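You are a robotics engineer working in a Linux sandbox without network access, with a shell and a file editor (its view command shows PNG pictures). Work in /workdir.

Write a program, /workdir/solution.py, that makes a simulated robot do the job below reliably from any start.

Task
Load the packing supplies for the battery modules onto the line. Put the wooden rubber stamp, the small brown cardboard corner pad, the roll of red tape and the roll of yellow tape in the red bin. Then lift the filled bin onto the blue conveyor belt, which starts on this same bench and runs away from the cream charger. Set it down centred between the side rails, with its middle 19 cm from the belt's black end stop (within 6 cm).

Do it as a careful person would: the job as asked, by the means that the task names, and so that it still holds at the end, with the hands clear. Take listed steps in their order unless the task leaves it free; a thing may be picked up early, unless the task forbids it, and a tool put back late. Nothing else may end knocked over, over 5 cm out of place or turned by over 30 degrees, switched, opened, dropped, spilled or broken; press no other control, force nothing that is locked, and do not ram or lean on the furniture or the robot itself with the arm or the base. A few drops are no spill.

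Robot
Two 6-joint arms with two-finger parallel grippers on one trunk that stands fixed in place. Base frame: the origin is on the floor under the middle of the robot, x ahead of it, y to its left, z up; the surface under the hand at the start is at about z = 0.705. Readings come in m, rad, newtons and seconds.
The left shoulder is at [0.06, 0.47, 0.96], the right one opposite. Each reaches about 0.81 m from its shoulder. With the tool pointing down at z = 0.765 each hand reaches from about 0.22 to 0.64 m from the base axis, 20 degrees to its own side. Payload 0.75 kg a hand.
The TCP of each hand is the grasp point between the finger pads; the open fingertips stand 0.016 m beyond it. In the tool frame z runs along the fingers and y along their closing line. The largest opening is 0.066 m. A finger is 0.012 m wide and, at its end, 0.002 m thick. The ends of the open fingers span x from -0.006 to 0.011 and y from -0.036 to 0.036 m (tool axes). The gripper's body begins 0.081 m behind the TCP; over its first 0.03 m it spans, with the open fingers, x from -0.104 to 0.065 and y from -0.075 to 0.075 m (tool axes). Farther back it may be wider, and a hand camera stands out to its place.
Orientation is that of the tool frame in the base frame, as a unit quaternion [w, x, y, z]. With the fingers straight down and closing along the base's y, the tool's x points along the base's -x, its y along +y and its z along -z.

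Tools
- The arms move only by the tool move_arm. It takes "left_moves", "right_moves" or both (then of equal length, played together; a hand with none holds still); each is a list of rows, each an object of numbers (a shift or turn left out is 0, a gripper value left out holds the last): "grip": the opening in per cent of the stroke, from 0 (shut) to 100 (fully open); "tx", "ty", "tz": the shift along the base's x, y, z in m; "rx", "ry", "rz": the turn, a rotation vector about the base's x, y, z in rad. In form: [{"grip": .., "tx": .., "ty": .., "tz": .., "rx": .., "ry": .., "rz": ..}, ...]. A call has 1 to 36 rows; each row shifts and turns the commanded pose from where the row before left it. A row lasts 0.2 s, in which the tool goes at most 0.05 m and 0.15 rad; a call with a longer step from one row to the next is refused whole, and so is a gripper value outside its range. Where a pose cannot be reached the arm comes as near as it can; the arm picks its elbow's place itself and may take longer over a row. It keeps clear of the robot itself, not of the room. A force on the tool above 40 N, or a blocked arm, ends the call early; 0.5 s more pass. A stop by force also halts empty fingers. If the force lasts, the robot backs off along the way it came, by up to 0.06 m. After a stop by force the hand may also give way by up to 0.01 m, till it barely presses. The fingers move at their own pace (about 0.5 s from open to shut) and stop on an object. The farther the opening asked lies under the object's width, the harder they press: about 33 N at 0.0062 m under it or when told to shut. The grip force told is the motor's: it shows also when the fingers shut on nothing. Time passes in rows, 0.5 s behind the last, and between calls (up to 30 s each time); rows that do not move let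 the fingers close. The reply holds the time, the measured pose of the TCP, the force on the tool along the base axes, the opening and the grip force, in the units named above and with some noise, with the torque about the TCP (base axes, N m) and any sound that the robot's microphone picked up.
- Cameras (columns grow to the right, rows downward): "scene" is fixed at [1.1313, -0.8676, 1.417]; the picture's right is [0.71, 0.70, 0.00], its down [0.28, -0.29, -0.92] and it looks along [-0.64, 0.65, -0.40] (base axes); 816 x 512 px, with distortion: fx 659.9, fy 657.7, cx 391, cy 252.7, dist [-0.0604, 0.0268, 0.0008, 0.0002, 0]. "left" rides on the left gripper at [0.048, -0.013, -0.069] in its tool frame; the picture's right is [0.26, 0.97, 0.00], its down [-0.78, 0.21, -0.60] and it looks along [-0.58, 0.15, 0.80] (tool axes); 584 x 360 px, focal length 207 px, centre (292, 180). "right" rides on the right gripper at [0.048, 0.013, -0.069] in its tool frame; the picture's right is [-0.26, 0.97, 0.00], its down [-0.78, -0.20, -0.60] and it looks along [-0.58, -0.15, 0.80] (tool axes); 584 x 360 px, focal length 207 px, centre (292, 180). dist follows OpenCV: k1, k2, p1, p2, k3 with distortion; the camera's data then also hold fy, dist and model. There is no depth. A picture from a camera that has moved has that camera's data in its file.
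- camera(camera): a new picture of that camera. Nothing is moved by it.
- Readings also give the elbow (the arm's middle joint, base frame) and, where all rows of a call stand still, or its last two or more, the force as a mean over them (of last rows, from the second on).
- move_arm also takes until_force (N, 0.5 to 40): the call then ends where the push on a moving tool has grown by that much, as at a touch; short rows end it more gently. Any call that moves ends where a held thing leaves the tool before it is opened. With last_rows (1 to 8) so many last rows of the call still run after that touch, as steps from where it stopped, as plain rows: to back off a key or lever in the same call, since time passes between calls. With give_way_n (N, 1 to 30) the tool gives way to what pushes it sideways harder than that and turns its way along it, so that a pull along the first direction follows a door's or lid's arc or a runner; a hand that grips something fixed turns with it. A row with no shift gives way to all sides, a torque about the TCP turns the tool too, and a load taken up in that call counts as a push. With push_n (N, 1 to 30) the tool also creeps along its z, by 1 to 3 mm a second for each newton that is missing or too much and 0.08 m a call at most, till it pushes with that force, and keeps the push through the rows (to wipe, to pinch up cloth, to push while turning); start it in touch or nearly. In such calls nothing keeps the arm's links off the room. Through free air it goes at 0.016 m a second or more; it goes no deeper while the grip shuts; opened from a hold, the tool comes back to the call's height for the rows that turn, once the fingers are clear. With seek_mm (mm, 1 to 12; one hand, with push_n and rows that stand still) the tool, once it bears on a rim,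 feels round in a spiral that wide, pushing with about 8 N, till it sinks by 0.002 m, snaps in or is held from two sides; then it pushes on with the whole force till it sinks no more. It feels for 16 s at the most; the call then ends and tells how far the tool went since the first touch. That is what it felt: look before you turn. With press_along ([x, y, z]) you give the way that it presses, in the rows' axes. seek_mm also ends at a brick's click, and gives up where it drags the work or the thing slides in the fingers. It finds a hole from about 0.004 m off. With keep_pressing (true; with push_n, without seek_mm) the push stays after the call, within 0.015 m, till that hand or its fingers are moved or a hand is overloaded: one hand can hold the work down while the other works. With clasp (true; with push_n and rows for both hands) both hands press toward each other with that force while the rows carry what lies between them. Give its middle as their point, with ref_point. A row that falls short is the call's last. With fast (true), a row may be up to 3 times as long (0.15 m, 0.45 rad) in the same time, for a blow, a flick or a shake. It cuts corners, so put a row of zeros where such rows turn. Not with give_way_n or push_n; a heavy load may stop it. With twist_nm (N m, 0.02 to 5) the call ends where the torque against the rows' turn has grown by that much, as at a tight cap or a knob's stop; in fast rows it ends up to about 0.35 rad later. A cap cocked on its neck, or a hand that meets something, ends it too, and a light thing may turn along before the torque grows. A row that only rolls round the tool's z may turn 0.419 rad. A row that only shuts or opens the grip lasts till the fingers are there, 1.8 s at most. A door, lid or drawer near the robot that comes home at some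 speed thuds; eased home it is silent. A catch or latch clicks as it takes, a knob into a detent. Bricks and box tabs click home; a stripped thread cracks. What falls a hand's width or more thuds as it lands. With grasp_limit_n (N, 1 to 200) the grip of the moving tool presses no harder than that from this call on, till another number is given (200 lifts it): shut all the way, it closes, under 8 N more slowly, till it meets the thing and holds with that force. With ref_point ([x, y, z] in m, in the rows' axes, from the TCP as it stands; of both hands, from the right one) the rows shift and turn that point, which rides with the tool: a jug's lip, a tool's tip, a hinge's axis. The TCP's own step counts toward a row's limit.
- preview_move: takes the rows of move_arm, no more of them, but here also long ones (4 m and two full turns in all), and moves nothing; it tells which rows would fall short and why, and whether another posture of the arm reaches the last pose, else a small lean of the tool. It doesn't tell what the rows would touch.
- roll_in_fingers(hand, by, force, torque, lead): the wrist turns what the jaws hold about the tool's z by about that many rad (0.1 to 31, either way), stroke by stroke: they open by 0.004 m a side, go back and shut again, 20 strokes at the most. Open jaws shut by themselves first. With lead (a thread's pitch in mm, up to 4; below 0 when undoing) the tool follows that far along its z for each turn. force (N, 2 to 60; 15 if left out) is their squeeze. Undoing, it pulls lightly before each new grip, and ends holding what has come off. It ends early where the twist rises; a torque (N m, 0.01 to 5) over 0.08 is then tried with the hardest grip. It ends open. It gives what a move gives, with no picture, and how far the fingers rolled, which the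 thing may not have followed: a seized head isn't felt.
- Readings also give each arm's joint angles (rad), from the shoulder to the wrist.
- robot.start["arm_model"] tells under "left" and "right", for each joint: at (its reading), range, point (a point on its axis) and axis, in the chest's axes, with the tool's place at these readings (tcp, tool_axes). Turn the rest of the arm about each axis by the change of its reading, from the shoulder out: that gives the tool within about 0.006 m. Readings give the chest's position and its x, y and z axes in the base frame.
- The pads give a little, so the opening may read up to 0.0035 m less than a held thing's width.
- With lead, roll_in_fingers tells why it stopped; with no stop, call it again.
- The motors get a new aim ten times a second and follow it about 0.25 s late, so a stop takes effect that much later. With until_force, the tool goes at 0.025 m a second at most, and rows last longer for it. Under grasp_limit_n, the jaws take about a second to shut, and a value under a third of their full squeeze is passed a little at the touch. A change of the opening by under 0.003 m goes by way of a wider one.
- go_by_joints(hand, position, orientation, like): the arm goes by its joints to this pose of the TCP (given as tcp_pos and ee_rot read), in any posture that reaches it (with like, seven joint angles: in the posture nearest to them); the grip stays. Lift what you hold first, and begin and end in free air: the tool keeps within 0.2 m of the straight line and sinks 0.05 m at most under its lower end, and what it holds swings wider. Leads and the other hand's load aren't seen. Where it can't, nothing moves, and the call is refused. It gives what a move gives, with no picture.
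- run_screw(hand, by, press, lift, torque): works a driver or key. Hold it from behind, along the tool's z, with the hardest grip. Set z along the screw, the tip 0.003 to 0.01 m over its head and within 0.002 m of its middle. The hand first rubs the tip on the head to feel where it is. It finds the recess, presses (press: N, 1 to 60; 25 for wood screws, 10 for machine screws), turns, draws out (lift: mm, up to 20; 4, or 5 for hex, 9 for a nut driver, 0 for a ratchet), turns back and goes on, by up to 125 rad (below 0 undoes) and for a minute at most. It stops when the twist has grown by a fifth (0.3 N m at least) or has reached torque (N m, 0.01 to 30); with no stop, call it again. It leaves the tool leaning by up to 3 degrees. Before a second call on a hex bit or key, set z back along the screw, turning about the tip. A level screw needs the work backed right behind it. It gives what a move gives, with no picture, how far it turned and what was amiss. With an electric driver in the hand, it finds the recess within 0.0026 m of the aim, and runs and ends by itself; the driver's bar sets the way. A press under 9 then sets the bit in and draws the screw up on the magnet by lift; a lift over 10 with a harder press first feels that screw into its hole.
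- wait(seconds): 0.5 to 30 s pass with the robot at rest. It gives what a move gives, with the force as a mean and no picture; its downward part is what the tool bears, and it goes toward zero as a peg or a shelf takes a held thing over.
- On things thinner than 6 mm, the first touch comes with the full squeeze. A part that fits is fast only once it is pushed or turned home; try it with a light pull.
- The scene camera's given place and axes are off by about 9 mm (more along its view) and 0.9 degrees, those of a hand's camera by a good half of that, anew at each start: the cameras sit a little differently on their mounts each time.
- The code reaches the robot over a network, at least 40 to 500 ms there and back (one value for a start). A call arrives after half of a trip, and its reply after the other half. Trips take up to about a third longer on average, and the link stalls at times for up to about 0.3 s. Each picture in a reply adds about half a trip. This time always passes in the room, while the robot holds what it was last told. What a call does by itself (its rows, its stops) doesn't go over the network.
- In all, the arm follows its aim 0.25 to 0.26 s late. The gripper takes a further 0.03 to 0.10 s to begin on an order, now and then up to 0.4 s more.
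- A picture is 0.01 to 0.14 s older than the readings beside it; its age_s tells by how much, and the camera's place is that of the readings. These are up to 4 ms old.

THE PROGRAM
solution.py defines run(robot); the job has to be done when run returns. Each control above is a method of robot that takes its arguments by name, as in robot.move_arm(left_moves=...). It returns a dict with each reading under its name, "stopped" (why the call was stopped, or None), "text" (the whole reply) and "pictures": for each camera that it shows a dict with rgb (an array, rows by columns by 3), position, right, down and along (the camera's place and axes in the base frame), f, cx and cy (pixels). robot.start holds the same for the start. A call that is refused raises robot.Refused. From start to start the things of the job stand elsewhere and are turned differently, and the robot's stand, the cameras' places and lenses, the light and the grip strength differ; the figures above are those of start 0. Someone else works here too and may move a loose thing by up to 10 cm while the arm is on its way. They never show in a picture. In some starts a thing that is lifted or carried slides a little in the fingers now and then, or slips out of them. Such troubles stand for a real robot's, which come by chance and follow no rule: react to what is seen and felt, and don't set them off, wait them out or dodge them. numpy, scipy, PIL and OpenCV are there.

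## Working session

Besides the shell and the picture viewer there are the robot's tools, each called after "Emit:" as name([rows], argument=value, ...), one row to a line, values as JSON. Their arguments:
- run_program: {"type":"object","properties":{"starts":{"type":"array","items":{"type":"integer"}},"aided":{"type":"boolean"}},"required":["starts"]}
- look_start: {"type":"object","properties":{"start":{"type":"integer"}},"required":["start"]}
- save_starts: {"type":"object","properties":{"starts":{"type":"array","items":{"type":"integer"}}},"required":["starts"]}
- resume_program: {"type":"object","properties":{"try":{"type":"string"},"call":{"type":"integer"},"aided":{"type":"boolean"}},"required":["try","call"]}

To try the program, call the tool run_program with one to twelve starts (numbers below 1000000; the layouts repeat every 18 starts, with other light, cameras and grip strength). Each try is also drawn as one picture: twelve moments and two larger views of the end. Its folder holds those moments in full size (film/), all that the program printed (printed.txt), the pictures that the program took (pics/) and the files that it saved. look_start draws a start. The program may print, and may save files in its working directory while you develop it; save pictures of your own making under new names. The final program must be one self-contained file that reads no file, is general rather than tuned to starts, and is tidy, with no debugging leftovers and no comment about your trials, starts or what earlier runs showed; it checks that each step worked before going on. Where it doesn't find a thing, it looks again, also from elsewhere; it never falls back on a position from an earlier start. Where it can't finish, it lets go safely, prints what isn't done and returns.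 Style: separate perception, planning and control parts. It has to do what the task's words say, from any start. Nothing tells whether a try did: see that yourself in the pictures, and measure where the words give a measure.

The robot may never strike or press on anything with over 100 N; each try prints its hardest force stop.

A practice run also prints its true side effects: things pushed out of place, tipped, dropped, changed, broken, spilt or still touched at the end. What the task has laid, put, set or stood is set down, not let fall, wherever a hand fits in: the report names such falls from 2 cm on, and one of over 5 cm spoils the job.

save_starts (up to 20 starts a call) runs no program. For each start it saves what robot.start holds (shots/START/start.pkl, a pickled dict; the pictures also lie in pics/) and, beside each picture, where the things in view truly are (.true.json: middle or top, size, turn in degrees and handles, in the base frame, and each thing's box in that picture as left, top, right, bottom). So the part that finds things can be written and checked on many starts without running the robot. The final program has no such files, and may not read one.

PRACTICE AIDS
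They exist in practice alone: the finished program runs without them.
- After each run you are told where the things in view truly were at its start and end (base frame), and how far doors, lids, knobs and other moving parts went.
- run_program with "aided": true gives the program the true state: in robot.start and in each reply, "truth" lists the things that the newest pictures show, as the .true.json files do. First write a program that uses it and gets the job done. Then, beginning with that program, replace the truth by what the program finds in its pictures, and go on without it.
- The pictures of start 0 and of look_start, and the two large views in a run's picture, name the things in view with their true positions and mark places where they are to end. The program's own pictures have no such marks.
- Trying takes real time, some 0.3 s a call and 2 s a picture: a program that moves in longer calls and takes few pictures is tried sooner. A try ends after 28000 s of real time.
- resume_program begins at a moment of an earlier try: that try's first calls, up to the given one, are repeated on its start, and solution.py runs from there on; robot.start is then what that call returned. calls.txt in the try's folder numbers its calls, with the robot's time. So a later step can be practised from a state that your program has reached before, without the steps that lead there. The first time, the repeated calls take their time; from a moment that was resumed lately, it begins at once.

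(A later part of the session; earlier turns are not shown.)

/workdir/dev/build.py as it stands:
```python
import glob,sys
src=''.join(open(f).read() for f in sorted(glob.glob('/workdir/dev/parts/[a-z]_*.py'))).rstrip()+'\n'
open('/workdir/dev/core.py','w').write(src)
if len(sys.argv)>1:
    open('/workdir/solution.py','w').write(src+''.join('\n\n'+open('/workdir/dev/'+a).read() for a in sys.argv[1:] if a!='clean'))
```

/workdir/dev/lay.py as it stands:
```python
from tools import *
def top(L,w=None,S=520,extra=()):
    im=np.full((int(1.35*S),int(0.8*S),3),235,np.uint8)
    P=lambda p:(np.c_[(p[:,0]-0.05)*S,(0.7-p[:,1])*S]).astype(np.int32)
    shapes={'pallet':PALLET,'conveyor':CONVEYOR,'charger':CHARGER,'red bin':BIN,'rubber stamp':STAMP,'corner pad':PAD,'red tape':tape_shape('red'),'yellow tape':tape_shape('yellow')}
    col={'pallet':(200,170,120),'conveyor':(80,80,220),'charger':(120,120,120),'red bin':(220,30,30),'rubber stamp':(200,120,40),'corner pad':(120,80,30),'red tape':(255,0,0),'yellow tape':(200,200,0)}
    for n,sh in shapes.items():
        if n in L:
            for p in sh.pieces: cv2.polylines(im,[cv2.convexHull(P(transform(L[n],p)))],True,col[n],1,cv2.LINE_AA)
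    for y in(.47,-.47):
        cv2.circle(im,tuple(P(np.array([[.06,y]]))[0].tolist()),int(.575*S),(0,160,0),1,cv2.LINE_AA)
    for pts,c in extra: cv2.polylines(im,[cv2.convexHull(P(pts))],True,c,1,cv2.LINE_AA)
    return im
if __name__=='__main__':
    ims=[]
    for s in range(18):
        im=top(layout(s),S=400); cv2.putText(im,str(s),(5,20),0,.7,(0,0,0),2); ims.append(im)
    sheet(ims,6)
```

```bash
cd /workdir/runs/007_start5; ls; ls pics | wc -l; cut -c1-170 trace.txt | head -330 | awk 'NR>20' | grep -v "^ *$" | head -150
```

```text
calls.txt
film
film.png
log.pkl
pics
printed.txt
solution.py
trace.txt
178
   [15] look left : bin(10,-2,1;-0) pal(11,-0,-0;-0) con(10,-0,0;-0)
   [15] look right : bin(12,1,2;0) pal(12,2,-1;0) con(9,2,0;-0) cha(10,-0,0;-0) sta(10,1,-0;-1) pad(15,-3,-1;-1) red(9,1,-0;0) yel(10,0,-0;0)
   [15] look right : bin(10,2,2;1) pal(12,1,-1;-0) cha(8,-0,1;-0) sta(9,1,-0;-1) pad(13,-3,-1;-1) red(8,1,-0;0) yel(9,-0,-0;0)
   [15] look right : bin(9,2,2;1) pal(11,-0,-1;-0) con(10,0,0;-0) sta(7,1,-0;-1) pad(12,-4,-1;-1) red(7,1,-0;0) yel(8,-1,-0;0)
   [15] look right : bin(10,2,2;1) pal(12,0,-1;-0) con(10,1,0;-0) cha(7,-0,1;-1) sta(9,1,-1;-1) pad(11,-1,-1;-1) red(8,1,-1;0) yel(9,1,-0;0)
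   [15] look right : cha(6,-0,1;-1) sta(9,1,-0;-1) pad(11,-1,-1;-1) red(7,1,-1;0) yel(9,-0,-0;0)
   [15] look scene : bin(8,2,2;0) pal(11,2,-1;-0) con(9,2,0;-0) cha(7,1,0;-1) sta(9,2,-1;-1) pad(10,-0,-0;-0) red(7,2,-1;0) yel(8,1,0;0)
  plan_bin_grip 1s ('left', '3.8')
   [16] travel left (0.535,0.147,0.983,-17.3,-6.48,-11.8) err (0.4,-1.2,-1.6) (0.0,0.5,-0.0) F (-25,16,-8)
   [17] grip left 0.050 -> 0.0500 0 N
   [18] look left red bin: bin(6,2,2;0) pal(12,1,-1;-0) con(10,1,0;-0) pad(11,0,-0;-0) yel(8,0,-0;0)
  plan_bin_grip 1s ('left', '3.5')
   [19] approach left (0.532,0.148,0.928,-16.7,-5.05,-6.98) err (-0.1,0.6,0.8) (0.1,-0.4,-0.0) F (5,-4,6)
   [20] look left red bin: bin(4,3,2;0) pal(12,1,-1;-0) con(10,1,0;-0)
   [21] approach left (0.53,0.148,0.915,-16.8,-5.05,-6.97) err (-0.5,0.6,0.3) (0.2,0.1,-0.3) F (5,-4,6)
   [22] approach left (0.53,0.148,0.858,-16.8,-5.05,-6.97) err (-1.0,-0.0,-0.6) (-0.1,0.1,-0.2) F (5,-3,6)
   [22] descend left (0.53,0.148,0.858,-16.8,-5.05,-6.97) err (-1.0,-0.0,-0.6) (-0.1,0.1,-0.2) F (5,-3,6)
   [24] grip left 0.000 -> 0.0030 33 N
   [27] look scene red bin: bin(5,-1,2;-0) pal(12,2,-1;-0) con(10,1,0;-0) cha(8,0,0;-1) sta(10,3,-1;-1) pad(10,0,-0;0) red(7,2,-1;0) yel(8,1,-0;0)
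      bin in hand True tilt (1.4,-0.1) z 0.782 grip (-84,-4,84)
   [29] look scene red bin: bin(6,2,2;-0) pal(11,2,-1;-0) con(10,1,0;-0) cha(8,0,0;-1) sta(9,2,-1;-1) pad(10,-0,-0;0) red(7,2,-1;0) yel(8,1,-0;0)
      bin in hand True tilt (0.7,-0.7) z 0.800 grip (-84,-6,81)
   [30] approach left (0.487,0.241,0.871,0.269,-4.7,-7.83) err (-0.8,-0.7,1.2) (-0.1,0.1,-0.1) F (22,-9,-7)
   [31] look scene red bin: bin(9,2,5;-0) pal(11,2,-1;-0) con(10,1,0;-0) cha(8,0,0;-0) sta(9,2,-1;-1) pad(9,-0,-0;1) red(7,2,-0;0) yel(8,1,-0;0)
      bin in hand True tilt (-0.0,-0.0) z 0.792 grip (-84,-8,80)
   [32] approach left (0.484,0.241,0.865,0.292,-4.81,-7.78) err (-0.4,-0.1,1.4) (-0.2,-0.6,0.1) F (7,-3,1)
   [33] approach left (0.484,0.241,0.848,0.292,-4.81,-7.78) err (0.8,0.1,6.7) (-0.3,-0.6,-0.3) F (-2,1,2)
   [34] descend left (0.484,0.241,0.848,0.292,-4.81,-7.78) err (2.4,-1.9,5.9) (-0.1,-0.8,-0.1) F (-18,10,5)
   [35] grip left 0.050 -> 0.0502 0 N
   [37] look scene red bin: bin(7,1,-0;-1) pal(11,2,-1;-0) con(10,1,0;-0) cha(8,0,0;-0) sta(9,2,-1;-1) pad(9,-0,-1;1) red(7,1,-0;0) yel(8,1,-0;0)
   [38] look left red bin: bin(5,3,-1;-1) con(10,1,1;-0)
  pick rubber stamp left cost 3.5 gap 40 (3,-2,63)
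   [39] travel left (0.409,-0.094,0.923,-55.8,0.049,-40) err (-1.0,0.5,2.2) (-0.3,-0.0,-0.2) F (3,-5,5)
   [40] grip left 0.056 -> 0.0562 0 N
   [41] look left rubber stamp: pal(11,2,-1;-0) cha(8,1,0;-0) sta(8,2,-1;-1) pad(10,-1,-0;1) yel(8,2,-0;0)
  pick rubber stamp left cost 3.1 gap 40 (3,-2,63)
   [42] approach left (0.408,-0.0942,0.868,-55.8,0.0466,-40) err (0.1,0.0,-1.2) (0.4,0.4,-0.2) F (5,-4,6)
   [43] look left rubber stamp: pal(10,2,-1;-0) cha(8,1,0;-0) sta(7,2,-1;-1) pad(10,-1,-0;0) red(7,2,-0;0) yel(8,2,-0;0)
   [44] approach left (0.407,-0.094,0.855,-56.3,0.0489,-40) err (0.6,0.5,0.7) (-0.2,0.0,0.4) F (4,-6,5)
   [45] approach left (0.407,-0.094,0.833,-56.3,0.0489,-40) err (-1.5,-0.3,-0.9) (0.3,-0.2,-0.6) F (3,-3,6)
   [45] descend left (0.407,-0.094,0.833,-56.3,0.0489,-40) err (-1.5,-0.3,-0.9) (0.3,-0.2,-0.6) F (3,-3,6)
   [47] grip left 0.000 -> 0.0264 33 N
  place rubber stamp left cost 2.1 gap 11 (0.405,0.122,0.775)
   [50] travel left (0.402,0.12,0.98,-121,0.0491,-40.4) err (4.3,1.1,1.6) (-0.2,0.1,0.4) F (-20,9,-5)
   [51] look scene red bin: bin(5,2,-1;-1) pal(10,2,-1;-0) con(10,2,1;-0) cha(8,1,0;-0) pad(9,-0,-0;1) red(6,2,-0;0) yel(8,1,-0;0)
   [52] look left : bin(6,1,-0;-1) pal(10,2,-1;-0) cha(8,0,0;-0) pad(9,-0,-0;0) yel(8,1,-0;0)
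  place rubber stamp left cost 1.4 gap 11 (0.407,0.120,0.775)
   [53] approach left (0.403,0.118,0.851,-122,0.0818,-40.5) err (-0.7,-0.1,-1.0) (0.1,-0.3,-0.2) F (4,-1,4)
   [54] approach left (0.403,0.118,0.834,-122,0.0818,-40.5) err (0.3,1.0,2.4) (-0.1,0.3,0.0) F (-0,0,7)
   [55] descend left (0.403,0.118,0.834,-122,0.0818,-40.5) err (0.2,-1.0,2.1) (-0.5,0.3,0.4) F (6,-1,9)
   [56] grip left 0.056 -> 0.0564 0 N
   [58] look left rubber stamp: bin(6,2,-0;-2) cha(8,0,0;-0) sta(8,5,1;-1)
  pick corner pad right cost 6.2 gap 14 (-21,0,23)
   [59] travel left (0.38,0.44,1.03,7.95e-16,0,0) err (-1.2,0.3,4.8) (0.1,-0.6,-0.4) F (-14,0,-9)
   [60] travel right (0.645,-0.285,0.818,23.3,0.0249,-20) err (-0.1,1.3,-3.2) (-0.5,0.5,0.2) F (-23,-7,1)
   [61] grip right 0.063 -> 0.0630 0 N
   [62] look right corner pad: pad(7,0,-0;-0)
  pick corner pad right cost 5.7 gap 14 (-21,0,23)
   [63] approach right (0.643,-0.285,0.763,22.8,0.0229,-20) err (0.3,-1.9,-0.1) (0.0,-0.3,-0.2) F (6,0,4)
   [64] look right corner pad: pad(7,-1,0;-0)
PRINT Setback: the corner pad has moved.
  pick corner pad right cost 9.3 gap 15 (-25,0,23)
   [66] travel right (0.727,-0.29,0.818,21.8,-0.00146,-40) err (-1.2,-1.1,-1.3) (0.2,-0.1,0.0) F (-25,-6,5)
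   [67] grip right 0.063 -> 0.0630 0 N
   [68] look right corner pad: pad(6,-0,0;-1)
  pick corner pad right cost 8.8 gap 15 (-25,0,23)
   [69] approach right (0.727,-0.289,0.763,21.5,-0.00445,-40) err (-1.4,0.1,-0.6) (-0.0,0.2,-0.1) F (-23,-6,7)
   [70] look right corner pad: pad(5,-1,0;-1)
   [74] approach right (0.725,-0.29,0.75,21.5,-0.00644,-40) err (0.6,-1.9,0.6) (-0.1,-0.5,0.2) F (27,6,-9)
   [75] approach right (0.725,-0.29,0.728,21.5,-0.00644,-40) err (-0.4,0.4,-1.6) (-0.0,0.2,-0.3) F (-25,-6,9)
   [75] descend right (0.725,-0.29,0.728,21.5,-0.00644,-40) err (-0.4,0.4,-1.6) (-0.0,0.2,-0.3) F (-25,-6,9)
   [77] grip right 0.000 -> 0.0489 33 N
  place corner pad right cost 5.2 gap 13 (0.397,-0.018,0.770)
   [80] travel right (0.396,-0.0413,0.842,89.4,-0.047,-40) err (1.9,-1.1,0.6) (0.3,-0.3,-0.3) F (-12,-12,3)
   [81] look scene red bin: bin(6,1,-0;-1) pal(10,2,-1;-0) con(10,1,1;-0) cha(7,-0,0;-0) sta(9,3,0;-1) red(6,1,-0;0) yel(8,0,-0;0)
   [82] look right : bin(8,2,0;-1) pal(9,1,-1;-0)
  place corner pad right cost 4.7 gap 13 (0.396,-0.018,0.770)
   [83] approach right (0.395,-0.0415,0.807,89.3,-0.0586,-40) err (0.4,-0.0,1.7) (-0.1,0.0,0.3) F (-10,-11,5)
   [84] approach right (0.395,-0.0415,0.79,89.3,-0.0586,-40) err (-0.7,-0.4,2.0) (0.4,-0.1,-0.3) F (-4,-3,10)
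   [85] descend right (0.395,-0.0415,0.79,89.3,-0.0586,-40) err (1.3,1.6,1.7) (0.1,0.3,-0.3) F (-12,-11,9)
   [86] grip right 0.063 -> 0.0628 0 N
   [88] look right corner pad: bin(8,1,0;-1) pal(9,1,-1;-0) pad(4,-1,-1;-0)
  pick corner pad left cost 2.4 gap 13 (-19,0,23)
   [89] travel right (0.34,-0.42,0.98,0,0,0) err (-0.0,-1.4,-0.1) (-0.0,-0.2,-0.3) F (0,0,-9)
   [90] travel left (0.396,-0.0339,0.884,-90.3,-0.0222,-20) err (-2.5,0.2,-3.3) (0.3,-0.2,-0.2) F (4,-5,7)
   [91] grip left 0.063 -> 0.0634 0 N
   [92] look left corner pad: pal(9,0,-1;-0) cha(6,-1,0;-1) pad(6,1,-1;0) yel(6,-0,-0;-0)
  pick corner pad left cost 2.1 gap 12 (-19,0,23)
   [93] approach left (0.398,-0.0322,0.829,-89.9,0.023,-20) err (0.0,-0.8,0.2) (-0.0,-0.0,0.0) F (4,-6,5)
   [94] look left corner pad: pal(9,0,-1;-0) cha(6,-1,0;-1) pad(6,1,-1;0) yel(6,-1,-0;-0)
   [96] approach left (0.398,-0.0322,0.815,-90,0.0242,-19.9) err (0.2,-0.4,-0.3) (0.2,-0.1,-0.2) F (-18,20,2)
   [97] approach left (0.398,-0.0322,0.793,-90,0.0242,-19.9) err (0.2,1.1,-2.1) (0.3,0.1,-0.0) F (2,-3,4)
   [98] descend left (0.398,-0.0322,0.793,-90,0.0242,-19.9) err (-0.9,0.2,-0.8) (-0.3,0.1,-0.2) F (18,-21,-7)
   [100] grip left 0.000 -> 0.0488 33 N
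  place corner pad left cost 1.2 gap 13 (0.541,0.141,0.775)
   [103] travel left (0.545,0.122,0.944,-76,-0.293,-20.8) err (0.0,-2.0,2.8) (-0.2,-0.4,-0.2) F (-28,15,-7)
   [104] look scene red bin: bin(7,1,1;-1) pal(9,0,-1;-0) con(10,-0,1;-0) cha(6,-1,0;-1) sta(8,2,0;-0) red(4,0,-0;0) yel(6,-1,-0;-0)
   [105] look left : bin(7,0,1;-1) red(5,0,-1;0)
  place corner pad left cost 0.7 gap 12 (0.540,0.140,0.775)
   [109] approach left (0.544,0.12,0.814,-76,-0.308,-20.8) err (1.4,1.3,-0.5) (0.4,-0.3,0.1) F (6,-3,6)
   [110] approach left (0.544,0.12,0.797,-76,-0.308,-20.8) err (-0.0,0.2,0.6) (-0.1,-0.0,0.0) F (6,-2,5)
   [110] descend left (0.544,0.12,0.797,-76,-0.308,-20.8) err (-0.0,0.2,0.6) (-0.1,-0.0,0.0) F (6,-2,5)
   [111] grip left 0.063 -> 0.0628 0 N
   [113] look left corner pad: bin(8,1,1;-1) cha(6,-1,0;-1) pad(5,2,1;0)
  pick red tape right cost 5.1 gap 15 (-9,23,21)
   [114] travel left (0.38,0.44,1.03,7.95e-16,0,0) err (-0.7,-0.1,1.3) (0.1,-0.1,-0.5) F (16,-2,3)
   [115] travel right (0.282,-0.23,0.816,30.3,-0.00282,-0.0246) err (0.6,1.2,-4.2) (-0.6,0.5,0.1) F (-8,-10,4)
   [116] grip right 0.036 -> 0.0359 0 N
   [117] look right red tape: pal(9,-0,-1;-0) cha(5,-2,0;-0) red(5,-0,-0;0) yel(7,0,-0;-0)
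  pick red tape right cost 4.7 gap 15 (-9,23,21)
   [118] approach right (0.282,-0.231,0.761,30.2,-0.00398,-0.0241) err (-0.7,-2.1,-0.1) (-0.2,0.3,0.1) F (2,4,5)
   [119] look right red tape: red(4,-0,-0;0)
   [123] approach right (0.282,-0.23,0.748,30.9,-0.00705,-0.027) err (-1.0,-1.5,-1.3) (-0.4,-0.0,-0.3) F (7,10,-9)
   [124] approach right (0.282,-0.23,0.726,30.9,-0.00705,-0.027) err (1.9,2.2,3.5) (0.6,-0.4,-0.3) F (-5,-5,7)
   [125] descend right (0.282,-0.23,0.726,30.9,-0.00705,-0.027) err (-2.1,-1.8,-2.0) (-0.3,0.6,0.6) F (2,2,4)
   [127] grip right 0.000 -> 0.0134 32 N
  place red tape right cost 5.2 gap 13 (0.396,-0.019,0.770)
   [130] travel right (0.38,-0.0359,0.839,136,-0.405,0.77) err (2.0,2.4,1.8) (0.2,0.7,-0.9) F (-11,-17,1)
   [131] look scene red bin: bin(7,0,1;-1) pal(9,0,-1;-0) con(10,-0,1;-0) cha(6,-2,0;-0) sta(9,2,0;0) yel(7,-1,-0;-0)
   [132] look right : bin(7,0,1;-1)
  place red tape right cost 4.7 gap 12 (0.396,-0.019,0.770)
   [133] approach right (0.38,-0.0358,0.804,136,-0.411,0.776) err (0.0,-0.6,1.2) (0.0,0.1,-0.0) F (3,5,5)
   [134] approach right (0.38,-0.0358,0.787,136,-0.411,0.776) err (0.9,0.1,3.1) (0.1,-0.1,-0.0) F (1,1,8)
   [135] descend right (0.38,-0.0358,0.787,136,-0.411,0.776) err (0.6,0.0,2.6) (-0.1,-0.3,0.0) F (8,10,15)
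   [136] grip right 0.036 -> 0.0364 0 N
   [138] look right red tape: bin(8,1,1;-0) pal(9,0,-1;-0) red(4,-1,0;0)
  pick red tape left cost 1.8 gap 14 (5,24,21)
   [139] travel right (0.34,-0.42,0.98,0,0,0) err (1.1,-0.6,0.8) (0.1,0.2,-0.3) F (13,4,0)
   [140] travel left (0.375,-0.0228,0.883,-89.8,-0.0201,-9.98) err (1.3,-1.3,-4.1) (0.2,0.2,-0.5) F (5,-7,7)
   [141] grip left 0.036 -> 0.0358 0 N
   [142] look left red tape: pal(9,-0,-1;-0) cha(5,-2,0;-0) red(6,0,0;0)
  pick red tape left cost 1.4 gap 15 (5,24,21)
   [144] approach left (0.377,-0.0212,0.828,-89.8,0.00128,-10) err (0.4,-0.6,-0.1) (-0.3,-0.3,0.1) F (5,-6,6)
   [145] look left red tape: pal(9,-0,-1;-0) cha(5,-2,0;-0) red(6,1,0;0)
   [149] approach left (0.377,-0.0197,0.815,-91,0.0194,-10) err (-0.1,-1.3,2.7) (-0.3,-0.3,-0.1) F (18,-24,-4)
   [150] approach left (0.377,-0.0197,0.793,-91,0.0194,-10) err (-0.3,0.0,0.6) (-0.5,-0.3,-0.1) F (4,-5,6)
   [150] descend left (0.377,-0.0197,0.793,-91,0.0194,-10) err (-0.3,0.0,0.6) (-0.5,-0.3,-0.1) F (4,-5,6)
   [152] grip left 0.000 -> 0.0128 33 N
  place red tape left cost 1.4 gap 12 (0.422,0.190,0.776)
   [156] travel left (0.448,0.19,0.939,89.5,-0.265,-9.51) err (0.3,-2.6,3.6) (0.3,0.1,-0.2) F (-6,4,-1)
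   [157] look scene red bin: bin(8,1,1;-1) pal(9,0,-1;-0) con(10,-1,1;-0) cha(6,-2,0;-0) sta(10,2,0;0) yel(7,-1,-0;-0)
   [158] look left : bin(8,1,1;-1) sta(8,2,0;1) pad(7,1,1;0)
  place red tape left cost 1.1 gap 12 (0.421,0.189,0.776)
   [159] approach left (0.448,0.188,0.81,89.3,-0.285,-9.55) err (-1.2,1.6,0.1) (-0.2,0.1,0.2) F (4,-4,5)
   [160] approach left (0.448,0.188,0.793,89.3,-0.285,-9.55) err (1.8,-2.1,1.4) (-0.0,-0.2,0.0) F (-9,7,4)
   [161] descend left (0.448,0.188,0.793,89.3,-0.285,-9.55) err (0.3,0.0,1.4) (0.1,-0.2,-0.4) F (17,-14,-2)
   [162] grip left 0.036 -> 0.0358 0 N
   [164] look left red tape: bin(8,-0,1;0) sta(8,2,-0;1) pad(6,0,1;0) red(10,-1,2;0)
  pick yellow tape right cost 7.3 gap 16 (3,-24,21)
   [165] travel left (0.38,0.44,1.03,7.95e-16,0,0) err (0.5,-0.7,3.2) (-0.4,0.3,0.3) F (1,-2,-10)
```

```bash
cd /workdir/dev; export OMP_NUM_THREADS=1; nproc; free -g | head -2; python build.py; for s in $(seq 0 17); do echo $s; done | xargs -P 6 -I{} sh -c 'python t4.py {} > /tmp/t4_{}.txt 2>&1'; for s in $(seq 0 17); do grep -E "==|corner|NO|bin" /tmp/t4_$s.txt | cut -c1-190; done
```

```text
1
               total        used        free      shared  buff/cache   available
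Mem:               3           0           3           0           0           3
== layout 0
  bin l 4.3 (0.48,0.16) yaw -41 lean -5 tilt  0 d0.533 bend 72 roll  5 spin  -8 gap 40 | lift 0.040 gap 17 turn 41 dmax 0.541 [-0.081, 0.0, 0.085]
  corner r  9.6 (0.46,-0.21) yaw   9 lean  8 tilt-10 d0.437 bend 30 roll  7 spin -17 gap  2 -> (0.31,0.00) yaw 120 lean  8 tilt-10 d0.544 bend 70 roll 13 spin  67 gap 15 
  corner l  0.9 (0.32,-0.00) yaw -60 lean  0 tilt  0 d0.538 bend 66 roll  0 spin   2 gap 15 -> (0.45,0.15) yaw -90 lean  0 tilt  0 d0.509 bend 61 roll  0 spin -51 gap 12 [48.  0.  4.]
  bin l 7.6 (0.41,0.24) yaw  -0 lean -5 tilt -0 d0.420 bend 54 roll  5 spin  29 gap 40 | lift 0.040 gap 18 turn 90 dmax 0.436 [-0.081, 0.0, 0.085]
== layout 1
  bin l 3.1 (0.47,0.15) yaw  20 lean -5 tilt -0 d0.513 bend 64 roll  3 spin  56 gap 40 | lift 0.025 gap 18 turn -20 dmax 0.519 [-0.081, 0.0, 0.085]
  corner r 11.7 (0.62,-0.22) yaw  21 lean -8 tilt-20 d0.545 bend 41 roll 15 spin -14 gap  1 -> (0.40,-0.00) yaw 120 lean -8 tilt-20 d0.533 bend 52 roll 21 spin  85 gap 15 
  corner l  1.7 (0.40,-0.00) yaw -60 lean  8 tilt-10 d0.548 bend 58 roll  9 spin  -0 gap 12 -> (0.56,0.15) yaw -60 lean  8 tilt-10 d0.547 bend 56 roll  3 spin -26 gap 14 [60.  0.  4.]
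  bin l 7.6 (0.50,0.24) yaw   0 lean -5 tilt -0 d0.498 bend 64 roll  5 spin  24 gap 39 | lift 0.040 gap 18 turn 90 dmax 0.508 [-0.081, 0.0, 0.085]
== layout 2
  bin l 2.2 (0.43,0.20) yaw   9 lean -5 tilt  0 d0.456 bend 57 roll  4 spin  42 gap 39 | lift 0.025 gap 21 turn -9 dmax 0.462 [0.081, 0.0, 0.085]
  corner r 14.8 (0.40,-0.29) yaw  98 lean -8 tilt 10 d0.373 bend 32 roll 24 spin  43 gap -2 -> (0.37,-0.04) yaw -60 lean -8 tilt 10 d0.543 bend 71 roll 13 spin-106 gap 15 
  corner l  1.1 (0.35,-0.02) yaw -60 lean  0 tilt-10 d0.538 bend 56 roll  0 spin  -1 gap 15 -> (0.51,0.14) yaw -60 lean  0 tilt-10 d0.524 bend 55 roll  5 spin -28 gap 14 [ 60. -12.   4.]
  bin l 7.8 (0.45,0.24) yaw  -0 lean -5 tilt  0 d0.453 bend 58 roll  5 spin  27 gap 14 | lift 0.040 gap 21 turn 90 dmax 0.534 [0.081, 0.0, 0.085]
== layout 3
  bin l 2.8 (0.42,0.19) yaw  18 lean -5 tilt  0 d0.447 bend 56 roll  3 spin  53 gap 40 | lift 0.025 gap 18 turn -18 dmax 0.461 [-0.081, 0.0, 0.085]
  corner r 12.3 (0.50,-0.23) yaw  -0 lean  0 tilt-10 d0.475 bend 39 roll  8 spin -36 gap -1 -> (0.35,-0.02) yaw  90 lean  0 tilt-10 d0.507 bend 52 roll  7 spin  39 gap 15 
  corner l  1.1 (0.35,-0.02) yaw -90 lean  0 tilt-10 d0.542 bend 59 roll  6 spin -35 gap 15 -> (0.49,0.14) yaw -60 lean  0 tilt-10 d0.513 bend 53 roll  5 spin -27 gap 14 [ 48. -12.   4.]
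  bin l 7.6 (0.44,0.24) yaw  -0 lean -5 tilt -0 d0.451 bend 58 roll  5 spin  27 gap 39 | lift 0.040 gap 18 turn 90 dmax 0.468 [-0.081, 0.0, 0.085]
== layout 4
  bin l 5.1 (0.47,0.12) yaw  70 lean -5 tilt  0 d0.527 bend 66 roll  2 spin 112 gap 40 | lift 0.040 gap 18 turn -70 dmax 0.535 [-0.081, 0.0, 0.085]
  corner r 10.4 (0.43,-0.23) yaw  31 lean -8 tilt-10 d0.414 bend 31 roll 18 spin -20 gap  2 -> (0.34,-0.04) yaw  90 lean -8 tilt-10 d0.473 bend 43 roll  2 spin  32 gap 15 
  corner l  1.1 (0.34,-0.02) yaw -90 lean  0 tilt-10 d0.539 bend 58 roll  6 spin -35 gap 15 -> (0.49,0.14) yaw -60 lean  0 tilt-10 d0.507 bend 52 roll  5 spin -27 gap 14 [ 48. -12.   4.]
  bin l 7.7 (0.44,0.24) yaw  -0 lean -5 tilt -0 d0.446 bend 57 roll  5 spin  27 gap 36 | lift 0.040 gap 18 turn 90 dmax 0.465 [-0.081, 0.0, 0.085]
== layout 5
  bin l 3.4 (0.53,0.15) yaw -17 lean -5 tilt -7 d0.548 bend 66 roll  3 spin  16 gap 40 | lift 0.025 gap 18 turn 17 dmax 0.553 [-0.081, 0.0, 0.085]
  corner r  5.5 (0.65,-0.28) yaw  23 lean  0 tilt-20 d0.559 bend 43 roll  3 spin   7 gap 15 -> (0.39,-0.02) yaw 120 lean  0 tilt-20 d0.533 bend 60 roll 22 spin  83 gap 15 
  corner l  1.4 (0.39,-0.02) yaw -60 lean  0 tilt-10 d0.557 bend 60 roll  1 spin  -4 gap 15 -> (0.53,0.14) yaw -60 lean  0 tilt-10 d0.543 bend 59 roll  5 spin -29 gap 14 [ 48. -12.   4.]
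  bin l 7.8 (0.48,0.24) yaw   0 lean -5 tilt -0 d0.483 bend 62 roll  5 spin  25 gap 40 | lift 0.040 gap 18 turn 90 dmax 0.492 [-0.081, 0.0, 0.085]
== layout 6
  bin l 2.4 (0.42,0.18) yaw  15 lean -5 tilt  0 d0.460 bend 57 roll  4 spin  51 gap 40 | lift 0.025 gap 21 turn -15 dmax 0.466 [0.081, 0.0, 0.085]
  corner r 10.6 (0.57,-0.24) yaw -23 lean -8 tilt-10 d0.563 bend 66 roll 14 spin -57 gap  2 -> (0.36,-0.02) yaw  90 lean -8 tilt-10 d0.497 bend 46 roll  2 spin  33 gap 15 
  corner l  1.1 (0.36,-0.02) yaw -90 lean  0 tilt-10 d0.546 bend 59 roll  6 spin -36 gap 15 -> (0.51,0.14) yaw -60 lean  0 tilt-10 d0.528 bend 56 roll  5 spin -28 gap 14 [ 60. -12.   4.]
  bin l 7.0 (0.45,0.24) yaw  -0 lean -5 tilt  0 d0.457 bend 59 roll  5 spin  26 gap 40 | lift 0.040 gap 21 turn 90 dmax 0.467 [0.081, 0.0, 0.085]
== layout 7
  bin l 3.1 (0.45,0.15) yaw -28 lean -5 tilt -0 d0.513 bend 68 roll  5 spin   8 gap 40 | lift 0.025 gap 18 turn 28 dmax 0.518 [-0.081, 0.0, 0.085]
  corner r  9.5 (0.40,-0.22) yaw  11 lean  0 tilt-10 d0.395 bend 27 roll 10 spin -35 gap  2 -> (0.33,-0.02) yaw 120 lean  0 tilt-10 d0.514 bend 58 roll 11 spin  70 gap 15 
  corner l  0.9 (0.32,-0.00) yaw -60 lean  0 tilt  0 d0.543 bend 67 roll  0 spin   1 gap 15 -> (0.46,0.15) yaw -90 lean  0 tilt  0 d0.516 bend 63 roll  0 spin -52 gap 12 [48.  0.  4.]
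  bin l 8.2 (0.42,0.24) yaw   0 lean -5 tilt -0 d0.427 bend 55 roll  5 spin  28 gap 17 | lift 0.040 gap 18 turn 90 dmax 0.504 [-0.081, 0.0, 0.085]
== layout 8
  bin l 3.3 (0.48,0.20) yaw  -6 lean -5 tilt -0 d0.499 bend 64 roll  5 spin  23 gap 40 | lift 0.025 gap 17 turn 6 dmax 0.504 [-0.081, 0.0, 0.085]
  corner r 16.3 (0.59,-0.16) yaw 165 lean -8 tilt 10 d0.573 bend 55 roll  2 spin 133 gap -2 -> (0.35,-0.01) yaw 120 lean -8 tilt 10 d0.541 bend 66 roll 14 spin  51 gap 15 
  corner l  1.1 (0.36,-0.01) yaw -60 lean  0 tilt-10 d0.532 bend 55 roll  0 spin  -2 gap 15 -> (0.50,0.19) yaw -60 lean  0 tilt-10 d0.491 bend 50 roll  6 spin -33 gap 14 [ 48. -12.   4.]
  bin l 8.4 (0.45,0.29) yaw   0 lean -5 tilt -0 d0.435 bend 57 roll  6 spin  20 gap 14 | lift 0.040 gap 17 turn 90 dmax 0.507 [-0.081, 0.0, 0.085]
== layout 9
  bin l 4.4 (0.32,0.08) yaw -90 lean  5 tilt -7 d0.448 bend 51 roll  0 spin -34 gap 40 | lift 0.025 gap 12 turn 90 dmax 0.543 [0.081, 0.0, 0.085]
  corner r  6.4 (0.42,-0.23) yaw 180 lean  0 tilt 20 d0.383 bend 21 roll 38 spin 107 gap 10 -> (0.34,-0.05) yaw -30 lean  0 tilt 20 d0.515 bend 66 roll 21 spin -68 gap 15 
  corner l  1.1 (0.32,-0.04) yaw -30 lean  0 tilt-10 d0.546 bend 60 roll  7 spin  38 gap 15 -> (0.46,0.14) yaw -60 lean  0 tilt-10 d0.489 bend 49 roll  5 spin -25 gap 14 [ 48. -12.   4.]
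  bin l 9.3 (0.41,0.24) yaw  -0 lean -5 tilt -0 d0.427 bend 55 roll  5 spin  29 gap 28 | lift 0.070 gap 19 turn 90 dmax 0.531 [-0.081, 0.0, 0.085]
== layout 10
  bin l 2.8 (0.41,0.14) yaw  18 lean -5 tilt  0 d0.475 bend 59 roll  3 spin  58 gap 40 | lift 0.025 gap 21 turn -18 dmax 0.481 [0.081, 0.0, 0.085]
  corner r 11.3 (0.56,-0.22) yaw  17 lean -8 tilt-20 d0.498 bend 34 roll 22 spin -28 gap  2 -> (0.35,-0.00) yaw  90 lean -8 tilt-20 d0.483 bend 35 roll  8 spin  41 gap 15 
  corner l  1.1 (0.35,-0.02) yaw -90 lean  0 tilt-10 d0.543 bend 59 roll  6 spin -36 gap 15 -> (0.51,0.14) yaw -60 lean  0 tilt-10 d0.524 bend 55 roll  5 spin -28 gap 14 [ 60. -12.   4.]
  bin l 7.8 (0.45,0.24) yaw  -0 lean -5 tilt  0 d0.453 bend 58 roll  5 spin  27 gap 14 | lift 0.040 gap 21 turn 90 dmax 0.534 [0.081, 0.0, 0.085]
== layout 11
  bin l 5.2 (0.54,0.13) yaw  24 lean -5 tilt-21 d0.552 bend 62 roll 19 spin  73 gap 40 | lift 0.025 gap 18 turn -24 dmax 0.556 [-0.081, 0.0, 0.085]
  corner r 12.9 (0.55,-0.21) yaw   7 lean  8 tilt  0 d0.544 bend 58 roll  9 spin -14 gap  1 -> (0.40,-0.03) yaw -60 lean  8 tilt -0 d0.531 bend 58 roll  4 spin-116 gap 15 
  corner l  2.2 (0.41,-0.04) yaw -60 lean  8 tilt-20 d0.547 bend 47 roll  9 spin   2 gap 15 -> (0.56,0.14) yaw -60 lean  8 tilt-20 d0.525 bend 42 roll  4 spin -31 gap 14 [ 60. -12.   4.]
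  bin l 7.5 (0.50,0.24) yaw   0 lean -5 tilt -0 d0.500 bend 65 roll  5 spin  24 gap 40 | lift 0.040 gap 18 turn 90 dmax 0.510 [-0.081, 0.0, 0.085]
== layout 12
  bin l 2.8 (0.47,0.20) yaw  17 lean -5 tilt -0 d0.487 bend 61 roll  4 spin  48 gap 40 | lift 0.025 gap 18 turn -17 dmax 0.493 [-0.081, 0.0, 0.085]
  corner r  9.9 (0.55,-0.22) yaw 164 lean  0 tilt 10 d0.525 bend 49 roll  9 spin 129 gap  2 -> (0.36,-0.03) yaw -60 lean  0 tilt 10 d0.524 bend 60 roll 11 spin-107 gap 15 
  corner l  1.1 (0.36,-0.02) yaw -60 lean  0 tilt-10 d0.543 bend 57 roll  0 spin  -2 gap 15 -> (0.50,0.14) yaw -60 lean  0 tilt-10 d0.522 bend 54 roll  5 spin -28 gap 14 [ 48. -12.   4.]
  bin l 7.6 (0.46,0.24) yaw  -0 lean -5 tilt -0 d0.461 bend 59 roll  5 spin  26 gap 40 | lift 0.040 gap 18 turn 90 dmax 0.472 [-0.081, 0.0, 0.085]
== layout 13
  bin l 3.9 (0.47,0.22) yaw  36 lean -5 tilt  0 d0.476 bend 59 roll  2 spin  66 gap 40 | lift 0.040 gap 17 turn -36 dmax 0.490 [-0.081, 0.0, 0.085]
  corner r  5.2 (0.56,-0.17) yaw  98 lean -8 tilt-10 d0.543 bend 49 roll  9 spin  75 gap 13 -> (0.41,0.01) yaw 105 lean -8 tilt-10 d0.550 bend 56 roll  4 spin  54 gap 15 
  corner l  1.1 (0.41,0.01) yaw -75 lean  0 tilt-10 d0.547 bend 59 roll  5 spin -25 gap 15 -> (0.55,0.19) yaw -60 lean  0 tilt-10 d0.535 bend 57 roll  6 spin -35 gap 14 [ 48. -12.   4.]
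  bin l 8.4 (0.50,0.29) yaw   0 lean -5 tilt -0 d0.481 bend 62 roll  5 spin  18 gap 14 | lift 0.040 gap 17 turn 90 dmax 0.549 [-0.081, 0.0, 0.085]
== layout 14
  bin l 3.4 (0.39,0.12) yaw   5 lean -5 tilt -0 d0.476 bend 60 roll  4 spin  48 gap 40 | lift 0.025 gap 18 turn -5 dmax 0.482 [-0.081, 0.0, 0.085]
  corner r  9.5 (0.44,-0.22) yaw  19 lean  0 tilt 10 d0.488 bend 59 roll  3 spin -11 gap  2 -> (0.30,-0.03) yaw -15 lean  0 tilt 10 d0.517 bend 65 roll 10 spin -68 gap 15 
  corner l  0.9 (0.28,-0.02) yaw -15 lean  0 tilt  0 d0.541 bend 67 roll  0 spin  50 gap 15 -> (0.42,0.15) yaw -90 lean  0 tilt  0 d0.483 bend 57 roll  0 spin -49 gap 12 [48.  0.  4.]
  bin l 8.1 (0.37,0.24) yaw   0 lean -5 tilt -0 d0.393 bend 52 roll  5 spin  31 gap 22 | lift 0.040 gap 18 turn 90 dmax 0.451 [-0.081, 0.0, 0.085]
== layout 15
  bin l 6.6 (0.57,0.11) yaw   2 lean -5 tilt-21 d0.561 bend 58 roll 12 spin  46 gap 40 | lift 0.025 gap 21 turn -2 dmax 0.565 [0.081, 0.02, 0.085]
  NO PLAN corner pad
  bin l 2.5 (0.59,0.24) yaw  -0 lean -5 tilt-14 d0.537 bend 57 roll  2 spin  26 gap 40 | lift 0.025 gap 21 turn 0 dmax 0.542 [0.081, 0.0, 0.085]
== layout 16
  bin l 4.8 (0.55,0.14) yaw -66 lean -5 tilt-21 d0.543 bend 60 roll 19 spin -45 gap 40 | lift 0.025 gap 18 turn 66 dmax 0.548 [-0.081, 0.0, 0.085]
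  corner r  6.9 (0.43,-0.22) yaw   7 lean  8 tilt-10 d0.403 bend 25 roll  7 spin -20 gap 10 -> (0.39,-0.02) yaw -60 lean  8 tilt-10 d0.545 bend 66 roll 14 spin-124 gap 15 
  corner l  1.6 (0.39,-0.02) yaw -60 lean  0 tilt-10 d0.559 bend 60 roll  1 spin  -5 gap 15 -> (0.53,0.14) yaw -60 lean  0 tilt-10 d0.545 bend 59 roll  5 spin -29 gap 14 [ 48. -12.   4.]
  bin l 10.1 (0.48,0.24) yaw   0 lean -5 tilt  7 d0.507 bend 72 roll  8 spin  23 gap 38 | lift 0.070 gap 15 turn 90 dmax 0.562 [-0.081, 0.0, 0.085]
== layout 17
  bin l 6.1 (0.40,0.11) yaw  80 lean -5 tilt  0 d0.491 bend 61 roll  3 spin 129 gap 40 | lift 0.070 gap 17 turn -80 dmax 0.509 [0.081, 0.0, 0.085]
  corner r 11.2 (0.61,-0.23) yaw  31 lean -8 tilt-10 d0.563 bend 55 roll  9 spin   1 gap  2 -> (0.39,-0.02) yaw  90 lean -8 tilt-10 d0.515 bend 49 roll  1 spin  36 gap 15 
  corner l  1.6 (0.39,-0.02) yaw -90 lean  8 tilt-10 d0.548 bend 55 roll  1 spin -34 gap 15 -> (0.54,0.15) yaw -60 lean  8 tilt-10 d0.536 bend 54 roll  3 spin -25 gap 14 [60.  0.  4.]
  bin l 7.2 (0.48,0.24) yaw   0 lean -5 tilt  0 d0.486 bend 62 roll  5 spin  25 gap 31 | lift 0.040 gap 21 turn 90 dmax 0.502 [0.081, 0.0, 0.085]
```

Emit:
run_program(starts=[2,3,8,11,1,9], aided=true)

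```text
start 2: the program ran to its end; ended at 490 s after 227 calls; force stops 16, the hardest at 49 N; side effects: none; picture: runs/008_start2/film.png
truly, at the start (base frame, m): rubber stamp middle [0.351, -0.116, 0.81], turned 168.0 degrees; reject bin top [0.439, 0.115, 0.775], turned 99.0 degrees; insulating tape middle [0.461, -0.13, 0.78], turned 90.0 degrees; insulating tape middle [0.302, -0.244, 0.714], turned -1.0 degrees; cardboard corner pad middle [0.409, -0.319, 0.714], turned 98.0 degrees; reject bin middle [0.439, 0.115, 0.831], turned 99.0 degrees; conveyor loading spot top [0.565, 0.47, 0.76], turned 90.0 degrees; small wooden pallet middle [0.521, 0.04, 0.738], turned 90.0 degrees
truly, at the end (base frame, m): rubber stamp middle [0.374, 0.117, 0.814], turned 91.0 degrees; insulating tape middle [0.461, -0.13, 0.78], turned 90.0 degrees; insulating tape middle [0.302, -0.244, 0.714], turned -1.0 degrees; cardboard corner pad middle [0.409, -0.319, 0.714], turned 98.0 degrees; reject bin middle [0.448, 0.155, 0.831], turned 90.0 degrees; conveyor loading spot top [0.565, 0.47, 0.76], turned 90.0 degrees; charger switch middle [0.625, -0.34, 0.769], turned to -45.0 degrees (shut -45.0, open 45.0); small wooden pallet middle [0.521, 0.04, 0.738], turned 90.0 degrees
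truly, parts that move: charger switch turns from -45 (shut) to 45 (open) degrees: -45 at the start, -45 to -45 on the way, -45 at the end; sprung contact pin slides from 0 (shut) to 3 (open) mm: -0 at the start, -0 to -0 on the way, -0 at the end
he commanded pose is now the measured one).
Setback: the right arm was stopped (stopped in row 2 (right hand): the force on the tool passed its limit at 40 N (the readings are from after the stop); the commanded pose is now the measured one).
Setback: the right arm was stopped (stopped in row 2 (right hand): the force on the tool passed its limit at 40 N (the readings are from after the stop); the commanded pose is now the measured one).
Setback: the right arm was stopped (stopped in row 3 (right hand): the force on the tool passed its limit at 49 N (the readings are from after the stop); the commanded pose is now the measured one).
Setback: the right arm was stopped (stopped in row 1 (right hand): the force on the tool passed its limit at 40 N (the readings are from after the stop); the commanded pose is now the measured one).
Setback: the right arm was stopped (stopped in row 3 (right hand): the force on the tool passed its limit at 40 N (the readings are from after the stop); the commanded pose is now the measured one).
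Setback: the right arm was stopped (stopped in row 3 (right hand): the force on the tool passed its limit at 49 N (the readings are from after the stop); the commanded pose is now the measured one).
Setback: the right arm was stopped (stopped in row 1 (right hand): the force on the tool passed its limit at 40 N (the readings are from after the stop); the commanded pose is now the measured one).
Setback: the right arm was stopped (stopped in row 3 (right hand): the force on the tool passed its limit at 44 N (the readings are from after the stop); the commanded pose is now the measured one).
Setback: the right arm was stopped (stopped in row 1 (right hand): the force on the tool passed its limit at 40 N (the readings are from after the stop); the commanded pose is now the measured one).
Setback: the right arm was stopped (stopped in row 3 (right hand): the force on the tool passed its limit at 42 N (the readings are from after the stop); the commanded pose is now the measured one).
Setback: the right arm was stopped (stopped in row 3 (right hand): the force on the tool passed its limit at 43 N (the readings are from after the stop); the commanded pose is now the measured one).
Setback: the right arm was stopped (stopped in row 3 (right hand): the force on the tool passed its limit at 42 N (the readings are from after the stop); the commanded pose is now the measured one).
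Not done: too many steps did not work.
calls 228 real 807 s cpu 206

start 3: the program ran to its end; ended at 552 s after 230 calls; force stops 0; side effects: none; picture: runs/008_start3/film.png
truly, at the start (base frame, m): rubber stamp middle [0.376, -0.123, 0.81], turned 134.0 degrees; reject bin top [0.441, 0.116, 0.775], turned -72.0 degrees; insulating tape middle [0.459, -0.13, 0.78], turned 90.0 degrees; insulating tape middle [0.325, -0.333, 0.714], turned 11.0 degrees; cardboard corner pad middle [0.502, -0.233, 0.714], turned 180.0 degrees; reject bin middle [0.441, 0.116, 0.831], turned -72.0 degrees; conveyor loading spot top [0.515, 0.47, 0.76], turned 90.0 degrees; small wooden pallet middle [0.519, 0.04, 0.738], turned 90.0 degrees
truly, at the end (base frame, m): rubber stamp middle [0.556, 0.38, 0.803], turned -178.0 degrees; reject bin top [0.52, 0.466, 0.764], turned 0.0 degrees; insulating tape middle [0.557, 0.443, 0.773], turned 136.0 degrees; insulating tape middle [0.486, 0.395, 0.773], turned -43.0 degrees; cardboard corner pad middle [0.529, 0.514, 0.773], turned 30.0 degrees; reject bin middle [0.52, 0.466, 0.82], turned 0.0 degrees; conveyor loading spot top [0.515, 0.47, 0.76], turned 90.0 degrees; charger switch middle [0.575, -0.34, 0.769], turned to -45.0 degrees (shut -45.0, open 45.0)
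truly, parts that move: charger switch turns from -45 (shut) to 45 (open) degrees: -45 at the start, -45 to -45 on the way, -45 at the end; sprung contact pin slides from 0 (shut) to 3 (open) mm: -0 at the start, -0 to -0 on the way, -0 at the end; kitchen scale tare button slides from 0 (shut) to 2 (open) mm: -0 at the start, -0 to -0 on the way, -0 at the end
calls 231 real 911 s cpu 123

start 8: the program ran to its end; ended at 450 s after 227 calls; force stops 0; side effects: none; picture: runs/008_start8/film.png
truly, at the start (base frame, m): rubber stamp middle [0.358, -0.081, 0.81], turned -140.0 degrees; reject bin top [0.467, 0.116, 0.775], turned -96.0 degrees; insulating tape middle [0.466, -0.08, 0.78], turned 90.0 degrees; insulating tape middle [0.311, -0.249, 0.714], turned 150.0 degrees; cardboard corner pad middle [0.601, -0.162, 0.714], turned -15.0 degrees; reject bin middle [0.467, 0.116, 0.831], turned -96.0 degrees; conveyor loading spot top [0.565, 0.52, 0.76], turned 90.0 degrees; small wooden pallet middle [0.526, 0.09, 0.738], turned 90.0 degrees
truly, at the end (base frame, m): rubber stamp middle [0.618, 0.431, 0.803], turned -89.0 degrees; reject bin top [0.572, 0.516, 0.764], turned -1.0 degrees; insulating tape middle [0.606, 0.5, 0.773], turned 160.0 degrees; insulating tape middle [0.532, 0.442, 0.773], turned 31.0 degrees; cardboard corner pad middle [0.574, 0.564, 0.773], turned 29.0 degrees; reject bin middle [0.572, 0.516, 0.82], turned -1.0 degrees; charger switch middle [0.625, -0.29, 0.769], turned to -45.0 degrees (shut -45.0, open 45.0)
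truly, parts that move: charger switch turns from -45 (shut) to 45 (open) degrees: -45 at the start, -45 to -45 on the way, -45 at the end; sprung contact pin slides from 0 (shut) to 3 (open) mm: -0 at the start, -0 to -0 on the way, -0 at the end
calls 228 real 806 s cpu 131

start 11: the program ran to its end; ended at 570 s after 281 calls; force stops 0; side effects: none; picture: runs/008_start11/film.png
truly, at the start (base frame, m): rubber stamp middle [0.416, -0.132, 0.81], turned 23.0 degrees; reject bin top [0.577, 0.053, 0.775], turned -66.0 degrees; insulating tape middle [0.516, -0.13, 0.78], turned 90.0 degrees; insulating tape middle [0.309, -0.185, 0.714], turned 49.0 degrees; cardboard corner pad middle [0.564, -0.204, 0.714], turned 7.0 degrees; reject bin middle [0.577, 0.053, 0.831], turned -66.0 degrees; conveyor loading spot top [0.465, 0.47, 0.76], turned 90.0 degrees
truly, at the end (base frame, m): rubber stamp middle [0.519, 0.381, 0.803], turned 91.0 degrees; reject bin top [0.467, 0.465, 0.764], turned 1.0 degrees; insulating tape middle [0.505, 0.453, 0.773], turned 149.0 degrees; insulating tape middle [0.429, 0.395, 0.773], turned -26.0 degrees; cardboard corner pad middle [0.481, 0.524, 0.773], turned 30.0 degrees; reject bin middle [0.467, 0.465, 0.82], turned 1.0 degrees; conveyor loading spot top [0.465, 0.47, 0.76], turned 90.0 degrees; charger switch middle [0.525, -0.34, 0.769], turned to -45.0 degrees (shut -45.0, open 45.0); rag middle [0.68, 0.39, 0.708], its own corners [[0.743, 0.326, 0.706], [0.744, 0.332, 0.708], [0.74, 0.332, 0.709], [0.737, 0.328, 0.711]], 27% lying open
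truly, parts that move: charger switch turns from -45 (shut) to 45 (open) degrees: -45 at the start, -45 to -45 on the way, -45 at the end; kitchen scale tare button slides from 0 (shut) to 2 (open) mm: -0 at the start, -0 to -0 on the way, -0 at the end; sprung contact pin slides from 0 (shut) to 3 (open) mm: -0 at the start, -0 to -0 on the way, -0 at the end
Setback: the yellow tape is not where it was.
calls 282 real 929 s cpu 120

start 1: the program ran to its end; ended at 663 s after 293 calls; force stops 0; side effects: none; picture: runs/008_start1/film.png
truly, at the start (base frame, m): rubber stamp middle [0.406, -0.112, 0.81], turned -56.0 degrees; reject bin top [0.496, 0.073, 0.775], turned -70.0 degrees; insulating tape middle [0.513, -0.13, 0.78], turned 90.0 degrees; insulating tape middle [0.347, -0.226, 0.714], turned 28.0 degrees; cardboard corner pad middle [0.619, -0.226, 0.714], turned 21.0 degrees; reject bin middle [0.496, 0.073, 0.831], turned -70.0 degrees; conveyor loading spot top [0.565, 0.47, 0.76], turned 90.0 degrees
truly, at the end (base frame, m): rubber stamp middle [0.605, 0.49, 0.803], turned 31.0 degrees; insulating tape middle [0.609, 0.399, 0.773], turned -168.0 degrees; insulating tape middle [0.538, 0.4, 0.773], turned -91.0 degrees; cardboard corner pad middle [0.542, 0.545, 0.773], turned -180.0 degrees; reject bin middle [0.572, 0.467, 0.82], turned 0.0 degrees; charger switch middle [0.625, -0.34, 0.769], turned to -45.0 degrees (shut -45.0, open 45.0)
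truly, parts that move: charger switch turns from -45 (shut) to 45 (open) degrees: -45 at the start, -45 to -45 on the way, -45 at the end; kitchen scale tare button slides from 0 (shut) to 2 (open) mm: -0 at the start, -0 to -0 on the way, -0 at the end; sprung contact pin slides from 0 (shut) to 3 (open) mm: -0 at the start, -0 to -0 on the way, -0 at the end
Setback: the red bin is not where it was.
calls 294 real 1055 s cpu 158

start 9: the program ran to its end; ended at 817 s after 474 calls; force stops 0; side effects: none; picture: runs/008_start9/film.png
truly, at the start (base frame, m): rubber stamp middle [0.34, -0.115, 0.81], turned 90.0 degrees; reject bin top [0.4, 0.08, 0.775], turned -180.0 degrees; insulating tape middle [0.43, -0.13, 0.78], turned 90.0 degrees; insulating tape middle [0.34, -0.22, 0.714], turned 90.0 degrees; cardboard corner pad middle [0.45, -0.23, 0.714], turned -180.0 degrees; reject bin middle [0.4, 0.08, 0.831], turned -180.0 degrees; conveyor loading spot top [0.565, 0.47, 0.76], turned 90.0 degrees; small wooden pallet middle [0.49, 0.04, 0.738], turned 90.0 degrees; sprung contact pin middle [0.515, -0.347, 0.754], slid to -0.0 (shut 0.0, open 0.003); sprung contact pin middle [0.515, -0.37, 0.754], slid to -0.0 (shut 0.0, open 0.003)
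truly, at the end (base frame, m): reject bin middle [0.415, 0.135, 0.831], turned 89.0 degrees; conveyor loading spot top [0.565, 0.47, 0.76], turned 90.0 degrees; sprung contact pin middle [0.515, -0.37, 0.754], slid to -0.0 (shut 0.0, open 0.003); sprung contact pin middle [0.515, -0.347, 0.754], slid to -0.0 (shut 0.0, open 0.003); charger switch middle [0.625, -0.34, 0.769], turned to -45.0 degrees (shut -45.0, open 45.0)
truly, parts that move: sprung contact pin slides from 0 (shut) to 3 (open) mm: -0 at the start, -0 to -0 on the way, -0 at the end; charger switch turns from -45 (shut) to 45 (open) degrees: -45 at the start, -45 to -45 on the way, -45 at the end
Setback: the red bin has moved.
Setback: the red bin is not where it was.
Not done: the corner pad was not found.
calls 475 real 1438 s cpu 186
```

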